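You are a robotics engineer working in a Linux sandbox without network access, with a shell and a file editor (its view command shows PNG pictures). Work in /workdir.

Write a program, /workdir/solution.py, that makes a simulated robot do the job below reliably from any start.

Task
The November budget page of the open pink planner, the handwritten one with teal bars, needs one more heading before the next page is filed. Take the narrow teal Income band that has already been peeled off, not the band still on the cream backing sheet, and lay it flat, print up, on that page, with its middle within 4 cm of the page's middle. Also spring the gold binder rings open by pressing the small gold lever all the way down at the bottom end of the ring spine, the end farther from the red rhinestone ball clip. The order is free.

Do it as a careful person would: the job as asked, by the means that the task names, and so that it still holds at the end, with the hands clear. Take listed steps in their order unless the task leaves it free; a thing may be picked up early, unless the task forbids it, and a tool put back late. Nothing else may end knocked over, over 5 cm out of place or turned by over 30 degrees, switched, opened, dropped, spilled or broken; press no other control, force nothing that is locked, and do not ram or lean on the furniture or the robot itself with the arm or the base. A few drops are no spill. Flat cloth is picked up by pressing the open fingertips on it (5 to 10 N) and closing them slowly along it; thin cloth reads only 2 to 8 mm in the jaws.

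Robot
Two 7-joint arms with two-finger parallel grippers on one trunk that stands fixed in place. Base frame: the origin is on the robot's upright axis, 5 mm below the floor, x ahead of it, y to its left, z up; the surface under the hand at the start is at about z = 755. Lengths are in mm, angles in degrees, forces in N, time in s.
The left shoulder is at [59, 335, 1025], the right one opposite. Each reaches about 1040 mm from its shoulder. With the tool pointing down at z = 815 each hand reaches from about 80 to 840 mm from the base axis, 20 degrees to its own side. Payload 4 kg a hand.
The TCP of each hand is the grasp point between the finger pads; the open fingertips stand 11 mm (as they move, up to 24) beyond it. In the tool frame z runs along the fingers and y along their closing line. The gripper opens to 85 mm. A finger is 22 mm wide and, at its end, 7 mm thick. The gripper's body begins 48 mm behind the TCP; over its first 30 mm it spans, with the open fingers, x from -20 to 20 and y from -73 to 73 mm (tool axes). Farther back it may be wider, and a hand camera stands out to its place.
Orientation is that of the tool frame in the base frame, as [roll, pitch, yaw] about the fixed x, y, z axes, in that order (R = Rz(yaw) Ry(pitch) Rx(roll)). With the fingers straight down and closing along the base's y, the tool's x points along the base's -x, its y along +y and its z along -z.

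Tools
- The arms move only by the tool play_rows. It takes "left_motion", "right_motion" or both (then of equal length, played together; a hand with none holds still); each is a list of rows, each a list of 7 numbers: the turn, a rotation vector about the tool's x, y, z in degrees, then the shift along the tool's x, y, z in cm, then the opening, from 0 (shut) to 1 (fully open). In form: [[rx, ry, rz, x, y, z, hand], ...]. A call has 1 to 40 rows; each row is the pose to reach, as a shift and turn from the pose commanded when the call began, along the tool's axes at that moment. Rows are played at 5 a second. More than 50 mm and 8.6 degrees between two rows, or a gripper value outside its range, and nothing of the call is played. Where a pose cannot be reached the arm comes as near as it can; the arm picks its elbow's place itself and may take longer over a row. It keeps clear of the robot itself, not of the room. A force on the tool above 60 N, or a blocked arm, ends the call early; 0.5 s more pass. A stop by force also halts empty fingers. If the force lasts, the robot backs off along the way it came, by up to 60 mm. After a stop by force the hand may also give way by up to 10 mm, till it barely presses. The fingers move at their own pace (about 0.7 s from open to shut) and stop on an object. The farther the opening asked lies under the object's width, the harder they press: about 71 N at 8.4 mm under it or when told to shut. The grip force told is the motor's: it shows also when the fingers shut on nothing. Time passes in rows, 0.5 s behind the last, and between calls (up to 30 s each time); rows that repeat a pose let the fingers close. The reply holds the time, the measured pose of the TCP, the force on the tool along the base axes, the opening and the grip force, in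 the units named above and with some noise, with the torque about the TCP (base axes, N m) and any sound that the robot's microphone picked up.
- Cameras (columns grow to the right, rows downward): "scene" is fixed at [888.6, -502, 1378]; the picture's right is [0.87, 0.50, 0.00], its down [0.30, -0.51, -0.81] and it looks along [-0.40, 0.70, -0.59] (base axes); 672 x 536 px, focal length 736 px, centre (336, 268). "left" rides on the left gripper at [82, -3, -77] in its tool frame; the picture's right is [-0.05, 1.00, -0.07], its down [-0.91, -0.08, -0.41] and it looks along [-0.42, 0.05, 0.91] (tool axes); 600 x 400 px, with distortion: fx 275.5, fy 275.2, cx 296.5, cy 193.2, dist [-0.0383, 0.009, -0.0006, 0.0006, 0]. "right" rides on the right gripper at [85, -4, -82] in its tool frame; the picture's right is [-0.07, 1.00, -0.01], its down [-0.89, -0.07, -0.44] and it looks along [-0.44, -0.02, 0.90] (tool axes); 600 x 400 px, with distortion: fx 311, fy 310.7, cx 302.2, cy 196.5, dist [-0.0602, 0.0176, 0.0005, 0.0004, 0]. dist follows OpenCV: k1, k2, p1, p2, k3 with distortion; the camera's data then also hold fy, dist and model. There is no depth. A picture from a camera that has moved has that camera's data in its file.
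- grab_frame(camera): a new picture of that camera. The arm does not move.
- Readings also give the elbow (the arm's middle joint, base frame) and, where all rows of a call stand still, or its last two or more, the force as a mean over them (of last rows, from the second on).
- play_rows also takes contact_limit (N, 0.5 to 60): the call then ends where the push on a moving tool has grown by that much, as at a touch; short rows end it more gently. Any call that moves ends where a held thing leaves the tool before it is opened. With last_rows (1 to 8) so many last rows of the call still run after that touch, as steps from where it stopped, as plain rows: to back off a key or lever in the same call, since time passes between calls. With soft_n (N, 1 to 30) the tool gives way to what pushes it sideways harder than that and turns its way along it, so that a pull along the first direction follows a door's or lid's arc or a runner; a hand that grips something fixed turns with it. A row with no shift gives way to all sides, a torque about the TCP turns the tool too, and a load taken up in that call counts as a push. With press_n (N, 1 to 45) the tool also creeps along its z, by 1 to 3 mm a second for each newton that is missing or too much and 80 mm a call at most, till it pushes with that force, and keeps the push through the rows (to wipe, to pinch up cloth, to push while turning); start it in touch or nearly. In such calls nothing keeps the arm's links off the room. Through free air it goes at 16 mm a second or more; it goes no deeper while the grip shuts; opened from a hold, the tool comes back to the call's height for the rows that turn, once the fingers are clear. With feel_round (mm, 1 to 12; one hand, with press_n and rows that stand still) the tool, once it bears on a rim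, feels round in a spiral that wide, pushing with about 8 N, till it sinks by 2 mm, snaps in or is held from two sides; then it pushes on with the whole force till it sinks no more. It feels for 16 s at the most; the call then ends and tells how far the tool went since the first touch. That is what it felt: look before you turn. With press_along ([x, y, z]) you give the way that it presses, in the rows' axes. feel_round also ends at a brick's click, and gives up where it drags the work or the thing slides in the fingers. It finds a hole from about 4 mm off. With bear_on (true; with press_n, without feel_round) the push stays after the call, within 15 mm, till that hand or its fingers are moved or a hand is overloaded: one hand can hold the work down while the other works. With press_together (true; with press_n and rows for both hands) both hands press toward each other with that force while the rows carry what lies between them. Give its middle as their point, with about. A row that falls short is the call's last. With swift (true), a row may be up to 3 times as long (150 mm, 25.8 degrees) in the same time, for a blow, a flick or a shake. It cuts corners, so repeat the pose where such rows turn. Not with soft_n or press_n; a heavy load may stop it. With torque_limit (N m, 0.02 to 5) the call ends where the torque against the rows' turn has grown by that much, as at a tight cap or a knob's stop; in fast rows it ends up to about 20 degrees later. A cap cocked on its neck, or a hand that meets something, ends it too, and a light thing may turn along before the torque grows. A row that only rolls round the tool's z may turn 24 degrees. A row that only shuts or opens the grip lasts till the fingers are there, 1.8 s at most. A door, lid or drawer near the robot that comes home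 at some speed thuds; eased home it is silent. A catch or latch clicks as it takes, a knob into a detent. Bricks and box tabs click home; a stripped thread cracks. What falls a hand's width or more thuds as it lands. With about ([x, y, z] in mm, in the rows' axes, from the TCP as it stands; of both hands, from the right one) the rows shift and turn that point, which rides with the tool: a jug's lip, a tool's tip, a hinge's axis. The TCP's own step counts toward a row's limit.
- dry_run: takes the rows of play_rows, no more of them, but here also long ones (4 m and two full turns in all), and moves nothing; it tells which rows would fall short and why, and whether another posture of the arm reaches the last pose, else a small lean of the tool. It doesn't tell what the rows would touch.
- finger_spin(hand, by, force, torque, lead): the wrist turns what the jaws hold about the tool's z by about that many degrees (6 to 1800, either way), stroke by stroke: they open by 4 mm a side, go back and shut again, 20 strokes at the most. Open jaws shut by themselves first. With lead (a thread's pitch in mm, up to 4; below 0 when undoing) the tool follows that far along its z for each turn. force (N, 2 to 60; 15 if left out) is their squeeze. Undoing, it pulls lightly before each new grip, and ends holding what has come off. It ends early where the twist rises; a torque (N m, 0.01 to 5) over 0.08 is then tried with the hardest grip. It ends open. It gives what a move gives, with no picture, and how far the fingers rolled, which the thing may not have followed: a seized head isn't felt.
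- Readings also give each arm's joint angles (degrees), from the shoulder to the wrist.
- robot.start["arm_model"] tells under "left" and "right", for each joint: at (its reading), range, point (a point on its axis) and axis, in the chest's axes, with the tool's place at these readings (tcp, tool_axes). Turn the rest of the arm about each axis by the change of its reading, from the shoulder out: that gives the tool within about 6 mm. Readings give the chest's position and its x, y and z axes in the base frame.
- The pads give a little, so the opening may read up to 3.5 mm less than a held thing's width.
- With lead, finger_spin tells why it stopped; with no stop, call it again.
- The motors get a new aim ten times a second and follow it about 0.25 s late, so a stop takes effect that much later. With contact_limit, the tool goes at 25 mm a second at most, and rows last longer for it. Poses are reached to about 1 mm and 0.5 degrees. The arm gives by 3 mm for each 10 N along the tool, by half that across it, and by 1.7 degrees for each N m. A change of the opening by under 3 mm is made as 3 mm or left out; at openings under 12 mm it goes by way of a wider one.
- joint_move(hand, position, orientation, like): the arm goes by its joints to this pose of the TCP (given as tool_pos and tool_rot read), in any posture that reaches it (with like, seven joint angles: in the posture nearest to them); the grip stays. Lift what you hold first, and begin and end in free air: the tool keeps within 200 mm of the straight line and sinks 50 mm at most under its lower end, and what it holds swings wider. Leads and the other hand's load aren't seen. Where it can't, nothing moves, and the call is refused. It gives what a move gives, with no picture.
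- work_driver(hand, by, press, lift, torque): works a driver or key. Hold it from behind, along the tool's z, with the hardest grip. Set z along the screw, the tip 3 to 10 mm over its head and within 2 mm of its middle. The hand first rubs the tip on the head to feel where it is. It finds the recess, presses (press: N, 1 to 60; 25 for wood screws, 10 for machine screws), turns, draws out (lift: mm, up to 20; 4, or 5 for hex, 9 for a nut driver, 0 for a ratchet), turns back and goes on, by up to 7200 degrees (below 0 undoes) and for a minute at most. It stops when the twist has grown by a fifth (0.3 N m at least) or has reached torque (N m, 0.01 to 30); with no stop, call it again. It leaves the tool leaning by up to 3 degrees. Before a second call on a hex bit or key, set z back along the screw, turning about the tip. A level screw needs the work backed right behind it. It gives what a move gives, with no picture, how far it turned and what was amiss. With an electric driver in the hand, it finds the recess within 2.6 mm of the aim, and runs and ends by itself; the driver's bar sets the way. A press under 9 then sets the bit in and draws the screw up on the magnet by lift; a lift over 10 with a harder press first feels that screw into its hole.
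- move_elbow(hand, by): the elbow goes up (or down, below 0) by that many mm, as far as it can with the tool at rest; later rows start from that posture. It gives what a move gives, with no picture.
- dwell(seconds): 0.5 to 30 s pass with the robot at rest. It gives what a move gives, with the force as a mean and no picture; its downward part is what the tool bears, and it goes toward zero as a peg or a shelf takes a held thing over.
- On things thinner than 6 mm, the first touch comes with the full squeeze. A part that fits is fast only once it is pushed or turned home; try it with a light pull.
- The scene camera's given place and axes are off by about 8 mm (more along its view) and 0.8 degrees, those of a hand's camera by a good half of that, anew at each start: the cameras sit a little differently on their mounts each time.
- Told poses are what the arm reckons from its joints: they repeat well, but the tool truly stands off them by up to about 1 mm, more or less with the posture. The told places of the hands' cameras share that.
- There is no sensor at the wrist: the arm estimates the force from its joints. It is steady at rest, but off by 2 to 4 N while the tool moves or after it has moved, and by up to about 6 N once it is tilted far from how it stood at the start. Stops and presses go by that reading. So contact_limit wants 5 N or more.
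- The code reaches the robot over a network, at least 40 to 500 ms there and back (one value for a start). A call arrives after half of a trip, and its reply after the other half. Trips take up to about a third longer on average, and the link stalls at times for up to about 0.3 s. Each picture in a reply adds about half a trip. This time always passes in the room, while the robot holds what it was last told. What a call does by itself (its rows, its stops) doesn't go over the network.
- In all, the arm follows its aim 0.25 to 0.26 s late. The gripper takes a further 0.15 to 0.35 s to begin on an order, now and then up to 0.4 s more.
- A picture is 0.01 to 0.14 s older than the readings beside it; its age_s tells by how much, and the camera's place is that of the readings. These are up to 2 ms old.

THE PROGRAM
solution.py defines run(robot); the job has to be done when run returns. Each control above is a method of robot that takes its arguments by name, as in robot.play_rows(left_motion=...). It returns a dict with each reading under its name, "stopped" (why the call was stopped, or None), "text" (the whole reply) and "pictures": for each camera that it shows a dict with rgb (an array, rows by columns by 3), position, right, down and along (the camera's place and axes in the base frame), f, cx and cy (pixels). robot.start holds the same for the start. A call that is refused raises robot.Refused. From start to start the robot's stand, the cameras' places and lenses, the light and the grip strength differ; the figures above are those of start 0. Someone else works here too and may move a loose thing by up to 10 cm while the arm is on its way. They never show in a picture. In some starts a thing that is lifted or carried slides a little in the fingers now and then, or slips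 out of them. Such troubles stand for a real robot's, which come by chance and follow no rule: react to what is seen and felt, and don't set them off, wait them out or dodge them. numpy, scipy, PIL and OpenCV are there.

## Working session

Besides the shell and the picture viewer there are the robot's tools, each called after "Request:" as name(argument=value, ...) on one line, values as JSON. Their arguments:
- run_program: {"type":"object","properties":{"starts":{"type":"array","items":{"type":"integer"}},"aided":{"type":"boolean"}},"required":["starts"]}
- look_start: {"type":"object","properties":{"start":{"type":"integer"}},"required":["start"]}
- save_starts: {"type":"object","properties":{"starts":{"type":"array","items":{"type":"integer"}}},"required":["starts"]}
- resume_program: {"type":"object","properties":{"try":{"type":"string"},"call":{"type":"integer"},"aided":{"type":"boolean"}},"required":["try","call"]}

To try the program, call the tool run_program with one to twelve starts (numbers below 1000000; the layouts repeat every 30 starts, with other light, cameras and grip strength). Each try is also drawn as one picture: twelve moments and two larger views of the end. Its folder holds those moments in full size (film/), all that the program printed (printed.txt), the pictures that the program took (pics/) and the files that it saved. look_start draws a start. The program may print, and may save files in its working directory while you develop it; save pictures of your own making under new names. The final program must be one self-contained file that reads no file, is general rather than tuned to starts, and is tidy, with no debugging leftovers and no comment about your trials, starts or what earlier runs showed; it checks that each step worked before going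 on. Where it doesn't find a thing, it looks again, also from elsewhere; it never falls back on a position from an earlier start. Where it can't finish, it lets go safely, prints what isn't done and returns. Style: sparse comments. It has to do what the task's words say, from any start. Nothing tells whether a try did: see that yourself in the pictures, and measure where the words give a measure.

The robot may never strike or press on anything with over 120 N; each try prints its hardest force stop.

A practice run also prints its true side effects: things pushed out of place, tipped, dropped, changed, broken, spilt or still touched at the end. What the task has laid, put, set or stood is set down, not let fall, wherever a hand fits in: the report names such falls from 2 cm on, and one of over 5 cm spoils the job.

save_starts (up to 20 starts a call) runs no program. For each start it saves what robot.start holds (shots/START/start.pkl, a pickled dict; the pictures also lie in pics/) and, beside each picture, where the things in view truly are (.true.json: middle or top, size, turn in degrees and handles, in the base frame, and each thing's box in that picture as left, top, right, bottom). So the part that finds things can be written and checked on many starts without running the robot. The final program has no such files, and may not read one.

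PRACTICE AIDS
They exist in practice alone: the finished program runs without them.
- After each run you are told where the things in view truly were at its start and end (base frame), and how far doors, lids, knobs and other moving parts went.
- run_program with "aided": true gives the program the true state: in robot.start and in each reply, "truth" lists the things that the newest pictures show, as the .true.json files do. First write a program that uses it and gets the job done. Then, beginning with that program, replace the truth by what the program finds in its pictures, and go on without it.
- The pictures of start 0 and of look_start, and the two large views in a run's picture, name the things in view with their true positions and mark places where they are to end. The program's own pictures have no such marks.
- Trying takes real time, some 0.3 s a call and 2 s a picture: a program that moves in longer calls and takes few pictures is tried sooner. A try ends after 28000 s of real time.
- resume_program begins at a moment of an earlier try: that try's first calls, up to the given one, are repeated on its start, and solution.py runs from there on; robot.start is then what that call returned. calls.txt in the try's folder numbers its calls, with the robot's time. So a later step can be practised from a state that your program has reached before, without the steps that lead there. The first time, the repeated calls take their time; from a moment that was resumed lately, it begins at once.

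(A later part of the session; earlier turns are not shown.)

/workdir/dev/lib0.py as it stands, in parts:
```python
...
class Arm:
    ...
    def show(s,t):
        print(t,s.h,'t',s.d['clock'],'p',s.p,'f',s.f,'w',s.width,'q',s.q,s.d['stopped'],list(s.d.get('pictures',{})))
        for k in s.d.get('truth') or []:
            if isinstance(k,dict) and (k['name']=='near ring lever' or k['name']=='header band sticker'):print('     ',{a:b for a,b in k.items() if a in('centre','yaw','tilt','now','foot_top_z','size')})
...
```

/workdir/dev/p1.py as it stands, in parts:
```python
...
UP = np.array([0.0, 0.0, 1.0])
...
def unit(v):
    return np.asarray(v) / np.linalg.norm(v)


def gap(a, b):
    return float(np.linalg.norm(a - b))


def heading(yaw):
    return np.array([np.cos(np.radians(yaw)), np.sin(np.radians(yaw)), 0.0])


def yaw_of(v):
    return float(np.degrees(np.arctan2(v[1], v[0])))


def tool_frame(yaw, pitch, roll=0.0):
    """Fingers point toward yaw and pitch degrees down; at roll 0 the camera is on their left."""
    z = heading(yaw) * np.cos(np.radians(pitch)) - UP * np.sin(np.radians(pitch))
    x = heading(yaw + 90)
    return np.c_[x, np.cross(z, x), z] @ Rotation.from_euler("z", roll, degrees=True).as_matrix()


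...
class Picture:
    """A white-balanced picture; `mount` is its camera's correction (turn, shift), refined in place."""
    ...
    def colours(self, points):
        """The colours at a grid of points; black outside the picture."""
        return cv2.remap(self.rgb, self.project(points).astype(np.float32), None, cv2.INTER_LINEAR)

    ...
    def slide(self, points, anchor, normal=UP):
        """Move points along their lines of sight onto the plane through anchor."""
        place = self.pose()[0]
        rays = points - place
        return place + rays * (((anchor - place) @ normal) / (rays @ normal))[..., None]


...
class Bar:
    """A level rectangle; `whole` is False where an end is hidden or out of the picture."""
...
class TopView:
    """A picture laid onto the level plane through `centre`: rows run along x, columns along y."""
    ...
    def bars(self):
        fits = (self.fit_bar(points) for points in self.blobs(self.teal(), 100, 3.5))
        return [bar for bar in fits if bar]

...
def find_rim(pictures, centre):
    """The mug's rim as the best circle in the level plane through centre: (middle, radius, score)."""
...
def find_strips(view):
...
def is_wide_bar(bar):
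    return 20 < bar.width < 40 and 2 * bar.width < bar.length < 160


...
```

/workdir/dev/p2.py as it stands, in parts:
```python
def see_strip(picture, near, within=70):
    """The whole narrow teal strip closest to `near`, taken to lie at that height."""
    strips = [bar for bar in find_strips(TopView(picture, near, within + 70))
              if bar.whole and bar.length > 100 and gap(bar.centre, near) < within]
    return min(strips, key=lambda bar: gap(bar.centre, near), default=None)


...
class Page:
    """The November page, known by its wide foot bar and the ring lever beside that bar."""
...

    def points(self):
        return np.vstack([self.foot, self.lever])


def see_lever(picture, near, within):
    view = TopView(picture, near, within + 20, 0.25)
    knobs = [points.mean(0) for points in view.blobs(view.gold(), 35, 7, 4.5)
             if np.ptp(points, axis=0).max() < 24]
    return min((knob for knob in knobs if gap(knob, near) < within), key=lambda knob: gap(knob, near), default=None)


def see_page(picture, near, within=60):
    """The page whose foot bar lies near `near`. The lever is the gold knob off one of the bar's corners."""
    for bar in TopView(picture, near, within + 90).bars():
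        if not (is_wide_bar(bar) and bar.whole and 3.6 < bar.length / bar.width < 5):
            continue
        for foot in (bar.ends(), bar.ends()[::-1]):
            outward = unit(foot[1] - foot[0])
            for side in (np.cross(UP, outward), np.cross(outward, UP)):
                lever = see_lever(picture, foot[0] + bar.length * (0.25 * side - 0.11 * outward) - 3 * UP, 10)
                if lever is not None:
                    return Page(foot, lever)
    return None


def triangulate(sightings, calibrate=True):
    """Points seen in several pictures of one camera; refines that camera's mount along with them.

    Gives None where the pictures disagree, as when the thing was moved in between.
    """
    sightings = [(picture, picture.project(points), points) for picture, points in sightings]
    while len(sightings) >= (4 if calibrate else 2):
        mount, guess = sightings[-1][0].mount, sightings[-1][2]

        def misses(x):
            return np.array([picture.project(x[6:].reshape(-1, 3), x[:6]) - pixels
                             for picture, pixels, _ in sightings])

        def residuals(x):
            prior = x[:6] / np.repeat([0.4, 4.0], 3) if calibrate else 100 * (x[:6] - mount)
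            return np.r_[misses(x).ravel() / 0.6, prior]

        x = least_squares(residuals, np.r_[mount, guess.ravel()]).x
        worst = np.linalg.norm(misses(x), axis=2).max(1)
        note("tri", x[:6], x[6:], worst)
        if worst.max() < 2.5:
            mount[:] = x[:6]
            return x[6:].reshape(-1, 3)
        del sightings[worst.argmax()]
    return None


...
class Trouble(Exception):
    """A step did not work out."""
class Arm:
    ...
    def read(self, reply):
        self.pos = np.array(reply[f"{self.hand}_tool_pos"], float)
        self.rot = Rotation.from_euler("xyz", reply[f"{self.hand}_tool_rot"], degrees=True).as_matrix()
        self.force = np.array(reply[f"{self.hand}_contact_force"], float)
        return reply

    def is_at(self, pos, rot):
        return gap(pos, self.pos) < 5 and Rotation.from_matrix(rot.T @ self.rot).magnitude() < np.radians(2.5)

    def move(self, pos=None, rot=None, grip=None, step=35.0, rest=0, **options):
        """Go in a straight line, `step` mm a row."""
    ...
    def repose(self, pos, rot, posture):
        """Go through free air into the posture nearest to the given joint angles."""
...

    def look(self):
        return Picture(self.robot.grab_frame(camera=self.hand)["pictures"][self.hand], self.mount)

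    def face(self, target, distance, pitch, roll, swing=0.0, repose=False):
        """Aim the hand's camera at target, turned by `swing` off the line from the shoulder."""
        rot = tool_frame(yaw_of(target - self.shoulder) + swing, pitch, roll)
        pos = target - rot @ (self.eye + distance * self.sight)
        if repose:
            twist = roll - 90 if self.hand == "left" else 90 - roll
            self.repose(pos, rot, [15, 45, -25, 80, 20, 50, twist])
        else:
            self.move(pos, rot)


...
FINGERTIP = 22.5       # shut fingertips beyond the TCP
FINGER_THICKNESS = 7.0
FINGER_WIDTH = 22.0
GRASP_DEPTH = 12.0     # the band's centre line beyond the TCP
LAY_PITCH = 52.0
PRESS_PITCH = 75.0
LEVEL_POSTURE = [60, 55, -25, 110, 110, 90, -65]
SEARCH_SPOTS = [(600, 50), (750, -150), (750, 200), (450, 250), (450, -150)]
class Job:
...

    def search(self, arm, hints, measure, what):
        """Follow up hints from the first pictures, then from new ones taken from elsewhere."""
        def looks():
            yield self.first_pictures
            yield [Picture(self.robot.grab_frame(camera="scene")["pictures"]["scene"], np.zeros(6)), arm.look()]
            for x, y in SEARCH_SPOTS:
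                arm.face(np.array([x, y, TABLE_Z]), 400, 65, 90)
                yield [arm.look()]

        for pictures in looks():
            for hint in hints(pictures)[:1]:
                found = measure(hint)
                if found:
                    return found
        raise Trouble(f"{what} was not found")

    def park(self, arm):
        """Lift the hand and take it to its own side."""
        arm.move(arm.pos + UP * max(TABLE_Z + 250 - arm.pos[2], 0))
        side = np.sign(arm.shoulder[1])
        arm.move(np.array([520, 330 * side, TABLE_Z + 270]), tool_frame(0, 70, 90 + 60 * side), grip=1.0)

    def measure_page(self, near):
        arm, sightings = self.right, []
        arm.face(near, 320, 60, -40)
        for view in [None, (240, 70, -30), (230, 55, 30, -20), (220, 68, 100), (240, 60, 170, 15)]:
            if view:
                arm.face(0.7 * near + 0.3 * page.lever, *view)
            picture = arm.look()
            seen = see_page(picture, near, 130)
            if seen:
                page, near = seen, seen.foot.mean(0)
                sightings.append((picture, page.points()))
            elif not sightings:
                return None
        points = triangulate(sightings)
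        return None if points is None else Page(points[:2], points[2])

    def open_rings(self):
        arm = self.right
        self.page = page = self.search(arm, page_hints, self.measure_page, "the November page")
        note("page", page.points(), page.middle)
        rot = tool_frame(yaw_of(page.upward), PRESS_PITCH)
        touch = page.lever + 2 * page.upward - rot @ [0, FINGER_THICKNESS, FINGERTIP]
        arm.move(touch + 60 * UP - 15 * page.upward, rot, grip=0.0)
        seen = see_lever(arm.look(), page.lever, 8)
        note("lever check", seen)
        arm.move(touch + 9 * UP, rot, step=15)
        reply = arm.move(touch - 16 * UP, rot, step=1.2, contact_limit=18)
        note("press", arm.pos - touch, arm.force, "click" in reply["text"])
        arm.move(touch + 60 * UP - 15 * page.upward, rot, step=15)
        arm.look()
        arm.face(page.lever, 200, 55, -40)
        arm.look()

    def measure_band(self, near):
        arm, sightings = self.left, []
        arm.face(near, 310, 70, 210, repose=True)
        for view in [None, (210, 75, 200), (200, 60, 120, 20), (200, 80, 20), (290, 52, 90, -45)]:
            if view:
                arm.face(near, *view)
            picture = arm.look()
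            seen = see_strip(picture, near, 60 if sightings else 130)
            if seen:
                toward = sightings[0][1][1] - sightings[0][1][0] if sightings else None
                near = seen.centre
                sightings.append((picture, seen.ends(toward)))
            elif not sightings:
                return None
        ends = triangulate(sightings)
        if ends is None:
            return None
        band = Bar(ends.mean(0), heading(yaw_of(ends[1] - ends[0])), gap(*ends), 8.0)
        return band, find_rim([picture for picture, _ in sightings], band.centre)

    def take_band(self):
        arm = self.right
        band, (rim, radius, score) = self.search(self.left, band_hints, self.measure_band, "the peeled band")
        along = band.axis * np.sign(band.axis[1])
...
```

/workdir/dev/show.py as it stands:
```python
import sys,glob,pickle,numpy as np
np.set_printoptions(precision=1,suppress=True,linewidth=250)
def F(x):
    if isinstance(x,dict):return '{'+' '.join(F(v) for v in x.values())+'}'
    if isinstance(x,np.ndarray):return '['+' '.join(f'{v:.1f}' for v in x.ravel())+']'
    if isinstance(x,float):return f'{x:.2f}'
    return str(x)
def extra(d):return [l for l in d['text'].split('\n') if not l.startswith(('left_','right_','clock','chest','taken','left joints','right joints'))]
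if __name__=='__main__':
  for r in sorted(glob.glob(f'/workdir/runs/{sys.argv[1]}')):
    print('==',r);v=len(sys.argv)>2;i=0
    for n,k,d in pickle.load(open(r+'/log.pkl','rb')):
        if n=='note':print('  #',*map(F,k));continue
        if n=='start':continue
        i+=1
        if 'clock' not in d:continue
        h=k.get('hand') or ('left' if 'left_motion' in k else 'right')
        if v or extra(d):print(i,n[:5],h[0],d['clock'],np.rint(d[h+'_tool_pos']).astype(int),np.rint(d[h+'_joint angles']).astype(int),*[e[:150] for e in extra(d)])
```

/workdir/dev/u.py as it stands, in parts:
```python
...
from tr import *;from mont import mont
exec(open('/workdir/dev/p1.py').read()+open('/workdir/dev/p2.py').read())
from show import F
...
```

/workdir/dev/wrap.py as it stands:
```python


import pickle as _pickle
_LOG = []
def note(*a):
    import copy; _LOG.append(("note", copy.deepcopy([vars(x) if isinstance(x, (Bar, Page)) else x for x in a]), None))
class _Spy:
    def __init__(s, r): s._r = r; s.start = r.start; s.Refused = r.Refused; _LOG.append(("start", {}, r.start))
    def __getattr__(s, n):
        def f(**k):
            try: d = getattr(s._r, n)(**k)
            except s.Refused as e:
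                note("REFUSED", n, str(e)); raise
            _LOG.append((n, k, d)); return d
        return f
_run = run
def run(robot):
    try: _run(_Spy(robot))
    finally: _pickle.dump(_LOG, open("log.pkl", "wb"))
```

View /workdir/dev/a.png

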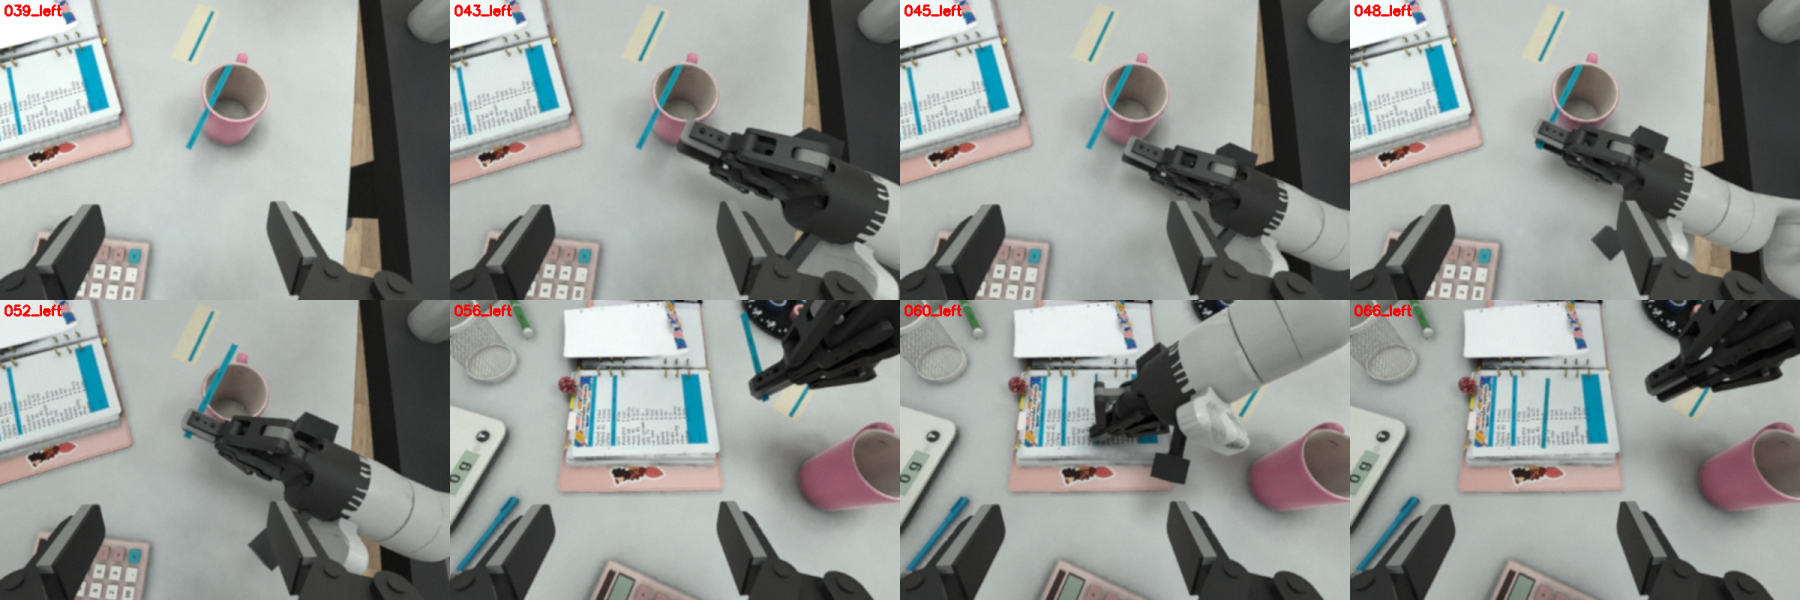

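```bash
cd /workdir; python3 - <<'E'
s=open('dev/p2.py').read()
s=s.replace('''    def points(self):
        return np.vstack([self.foot, self.lever])
''','''    def points(self):
        return np.vstack([self.foot, self.lever])

    def moved_to(self, bar):
        foot = bar.ends(self.outward)
        turn = Rotation.from_euler("z", yaw_of(foot[1] - foot[0]) - yaw_of(self.outward), degrees=True)
        return Page(foot, foot[0] + turn.apply(self.lever - self.foot[0]))
''')
s=s.replace('''def see_page(picture, near, within=60):''','''def foot_bars(picture, near):
    return [bar for bar in TopView(picture, near, 220).bars()
            if is_wide_bar(bar) and bar.whole and 3.6 < bar.length / bar.width < 5]


def see_page(picture, near):''')
s=s.replace('''    for bar in TopView(picture, near, within + 90).bars():
        if not (is_wide_bar(bar) and bar.whole and 3.6 < bar.length / bar.width < 5):
            continue
''','''    for bar in foot_bars(picture, near):
''').replace("see_page(picture, near, 130)","see_page(picture, near)")
s=s.replace('''def triangulate(''','''def ring_arches(picture, page):
    """How much gold crosses the spine above the pages: little once the rings stand apart."""
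    line = page.lever + 10 * UP + np.arange(15, 85, 0.5)[:, None] * page.upward
    _, g, b = picture.colours(line[None])[0].T
    return float(np.percentile(g - b, 95) - np.median(g - b))


def see_held(picture, tool_pos, tool_rot, ends):
    """The band's ends (held, free) in the tool's axes, from the part that sticks out of the jaws."""
    guess = tool_pos + ends @ tool_rot.T
    found = []
    for strip in find_strips(TopView(picture, guess.mean(0), 110)):
        inner, free = (picture.slide(strip.ends(guess[1] - guess[0]), tool_pos, tool_rot[:, 1]) - tool_pos) @ tool_rot
        if gap(inner, [-FINGER_WIDTH / 2, 0, GRASP_DEPTH]) < 30:
            found.append(np.array([free + gap(*ends) * unit(inner - free), free]))
    return min(found, key=lambda seen: gap(seen, ends), default=None)


def triangulate(''')
a=s.index("    def open_rings")
s=s[:a]+'''    def open_rings(self):
        arm, forces = self.right, [18, 30, 45]
        for _ in range(5):
            known = [self.page.foot.mean(0)] if self.page else []
            self.page = page = self.search(arm, known, page_hints, self.measure_page, "the November page")
            note("page", page.lever, page.middle)
            # The fingertips' far edge goes just past the lever's middle, short of the pages.
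            rot = tool_frame(yaw_of(page.upward), PRESS_PITCH)
            touch = page.lever + 2 * page.upward - rot @ [0, FINGER_THICKNESS, FINGERTIP]
            hover = touch + 60 * UP - 15 * page.upward
            arm.reach(hover, rot, grip=0.0)
            before = arm.look()
            if see_lever(before, page.lever, 2.5) is None:
                continue
            if not arm.move(touch + 9 * UP, rot, step=5, contact_limit=10)["stopped"]:
                arm.move(touch - 22 * UP, rot, step=1.2, contact_limit=forces.pop(0))
            arm.move(hover, rot, step=15)
            after = arm.look()
            note("arches", ring_arches(before, page), ring_arches(after, page), see_lever(after, page.lever - 4 * UP, 5))
            if see_lever(after, page.lever - 4 * UP, 5) is not None and ring_arches(after, page) < 0.08:
                return
            if not forces:
                break
        raise Trouble("the rings did not spring open")

    def measure_band(self, near):
        arm, sightings = self.left, []
        arm.face(near, 310, 70, 210, repose=True)
        for view in [None, (210, 75, 200), (200, 60, 120, 20), (200, 80, 20), (290, 52, 90, -45)]:
            if view:
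                arm.face(near, *view)
            picture = arm.look()
            seen = see_strip(picture, near, 60 if sightings else 130)
            if seen:
                toward = sightings[0][1][1] - sightings[0][1][0] if sightings else None
                near = seen.centre
                sightings.append((picture, seen.ends(toward)))
            elif not sightings:
                return None
        ends = triangulate(sightings)
        if ends is None:
            return None
        band = Bar(ends.mean(0), heading(yaw_of(ends[1] - ends[0])), gap(*ends), 8.0)
        rim, radius, score = find_rim([picture for picture, _ in sightings], band.centre)
        return (band, rim, radius) if score > 0.6 else None

    def band_in_place(self, band):
        seen = see_strip(self.left.look(), band.centre)
        return seen is not None and abs(seen.ends(band.axis) - band.ends()).max() < 3

    def take_band(self):
        """Pinch the overhanging end by its faces; gives the band's ends in the tool's axes."""
        arm, known = self.right, []
        for _ in range(4):
            self.park(arm)
            band, rim, radius = self.search(self.left, known, band_hints, self.measure_band, "the peeled band")
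            known = [band.centre]
            along = band.axis * np.sign(band.axis[1])
            forward = np.cross(along, UP)
            free, end = band.ends(along)
            behind = max((rim - band.centre) @ forward - (FINGERTIP - GRASP_DEPTH), 0)
            room = (end - rim) @ along - np.sqrt(max(radius ** 2 - behind ** 2, 0))
            inset = np.clip(room - FINGER_WIDTH / 2 - 6, 0, 16)
            note("band", band.centre, yaw_of(along), band.length, rim, radius, room, inset)
            rot = tool_frame(yaw_of(forward), 0)
            grasp = end - inset * along - GRASP_DEPTH * forward
            ends = (np.array([end, free]) - grasp) @ rot
            grasp = grasp + 1.5 * UP
            ready = grasp - 50 * forward
            arm.repose(ready + 120 * UP - 60 * along, tool_frame(yaw_of(forward), 20), LEVEL_POSTURE)
            arm.move(ready + 60 * UP, rot, grip=0.35)
            if self.band_in_place(band):
                arm.move(ready, rot, step=15)
                if self.band_in_place(band):
                    arm.move(grasp, rot, step=8, contact_limit=10)
                    if arm.is_at(grasp, rot):
                        arm.move(grip=0.0, rest=2)
                        arm.move(grasp + 40 * UP, rot, step=10)
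                        held = see_held(self.left.look(), arm.pos, arm.rot, ends)
                        note("held", ends, held)
                        if held is not None and abs(held[1, 0] - ends[1, 0]) < 13:
                            return held
                    arm.move(arm.pos - 50 * forward, rot, grip=0.35, step=8)
                arm.move(ready + 60 * UP, rot, step=15)
            self.park(self.left)
        raise Trouble("the band could not be taken")

    def lay_band(self, held):
        arm, page = self.right, self.page
        swing = yaw_of(-page.outward) - yaw_of(page.middle - self.left.shoulder)
        self.left.face(page.middle - 30 * page.upward + 30 * UP, 340, 45, 90, swing)
        arm.move(arm.pos + 75 * UP, step=20)
        rot = tool_frame(yaw_of(page.upward), LAY_PITCH)
        arm.reach(page.middle - rot @ held.mean(0) + 120 * UP - 110 * page.upward, rot)
        picture = self.left.look()
        note("page again", [bar.centre - page.foot.mean(0) for bar in foot_bars(picture, page.foot.mean(0))],
             see_held(picture, arm.pos, arm.rot, held))
        spot = page.middle - 2 * page.upward - rot @ held.mean(0)
        arm.move(spot + 35 * UP, rot, step=20)
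        arm.move(spot, rot, step=1.5, contact_limit=6)
        note("down", arm.pos - spot, arm.force)
        self.left.look()
        arm.move(arm.pos + 3 * UP)
        arm.move(grip=0.16, rest=3)
        arm.move(arm.pos - 25 * page.upward + 5 * UP, step=5)
        arm.move(spot + 120 * UP - 110 * page.upward, rot)
        note("laid", see_strip(self.left.look(), page.middle))


def run(robot):
    job = Job(robot)
    try:
        job.open_rings()
        job.lay_band(job.take_band())
    except Trouble as why:
        print(why)
'''
s=s.replace('''    def search(self, arm, hints, measure, what):''','''    def search(self, arm, known, hints, measure, what):''')
s=s.replace('''            yield self.first_pictures
            yield [Picture(self.robot.grab_frame(camera="scene")["pictures"]["scene"], np.zeros(6)), arm.look()]
''','''            yield known or hints(self.first_pictures)
            yield hints([Picture(self.robot.grab_frame(camera="scene")["pictures"]["scene"], np.zeros(6)), arm.look()])
''').replace('''                yield [arm.look()]

        for pictures in looks():
            for hint in hints(pictures)[:1]:
                found = measure(hint)
                if found:
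                    return found
''','''                yield hints([arm.look()])

        for places in looks():
            found = measure(places[0]) if places else None
            if found:
                return found
''')
s=s.replace('''    def look(self):''','''    def reach(self, pos, rot, **options):
        """Move through free air, changing posture if the straight way falls short."""
        self.move(pos, rot, **options)
        if not self.is_at(pos, rot):
            self.repose(pos, rot, EASY_POSTURE)
        if not self.is_at(pos, rot):
            raise Trouble(f"the {self.hand} hand cannot reach {np.rint(pos)}")

    def look(self):''')
s=s.replace('''            self.repose(pos, rot, [15, 45, -25, 80, 20, 50, twist])
        else:
            self.move(pos, rot)''','''            self.repose(pos, rot, EASY_POSTURE[:6] + [twist])
        else:
            self.move(pos, rot, grip=1.0)''')
s=s.replace("LEVEL_POSTURE = ","EASY_POSTURE = [15, 45, -25, 80, 20, 50, 0]\nLEVEL_POSTURE = ")
open('dev/p2.py','w').write(s)
s=open('dev/show.py').read()
s=s.replace("if n=='note':print('  #',*map(F,k));continue","""if n=='note':
            if k[0]=='tri':k=['tri',k[-1]]
            print('  #',*map(F,k));continue""").replace("e[:150]","e.replace('the force on the tool changed by as much as was asked','CONTACT').split('; the commanded pose')[0][:170]")
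open('dev/show.py','w').write(s)
E
cat dev/p1.py dev/p2.py dev/wrap.py > solution.py
```

```text
(no output)
```

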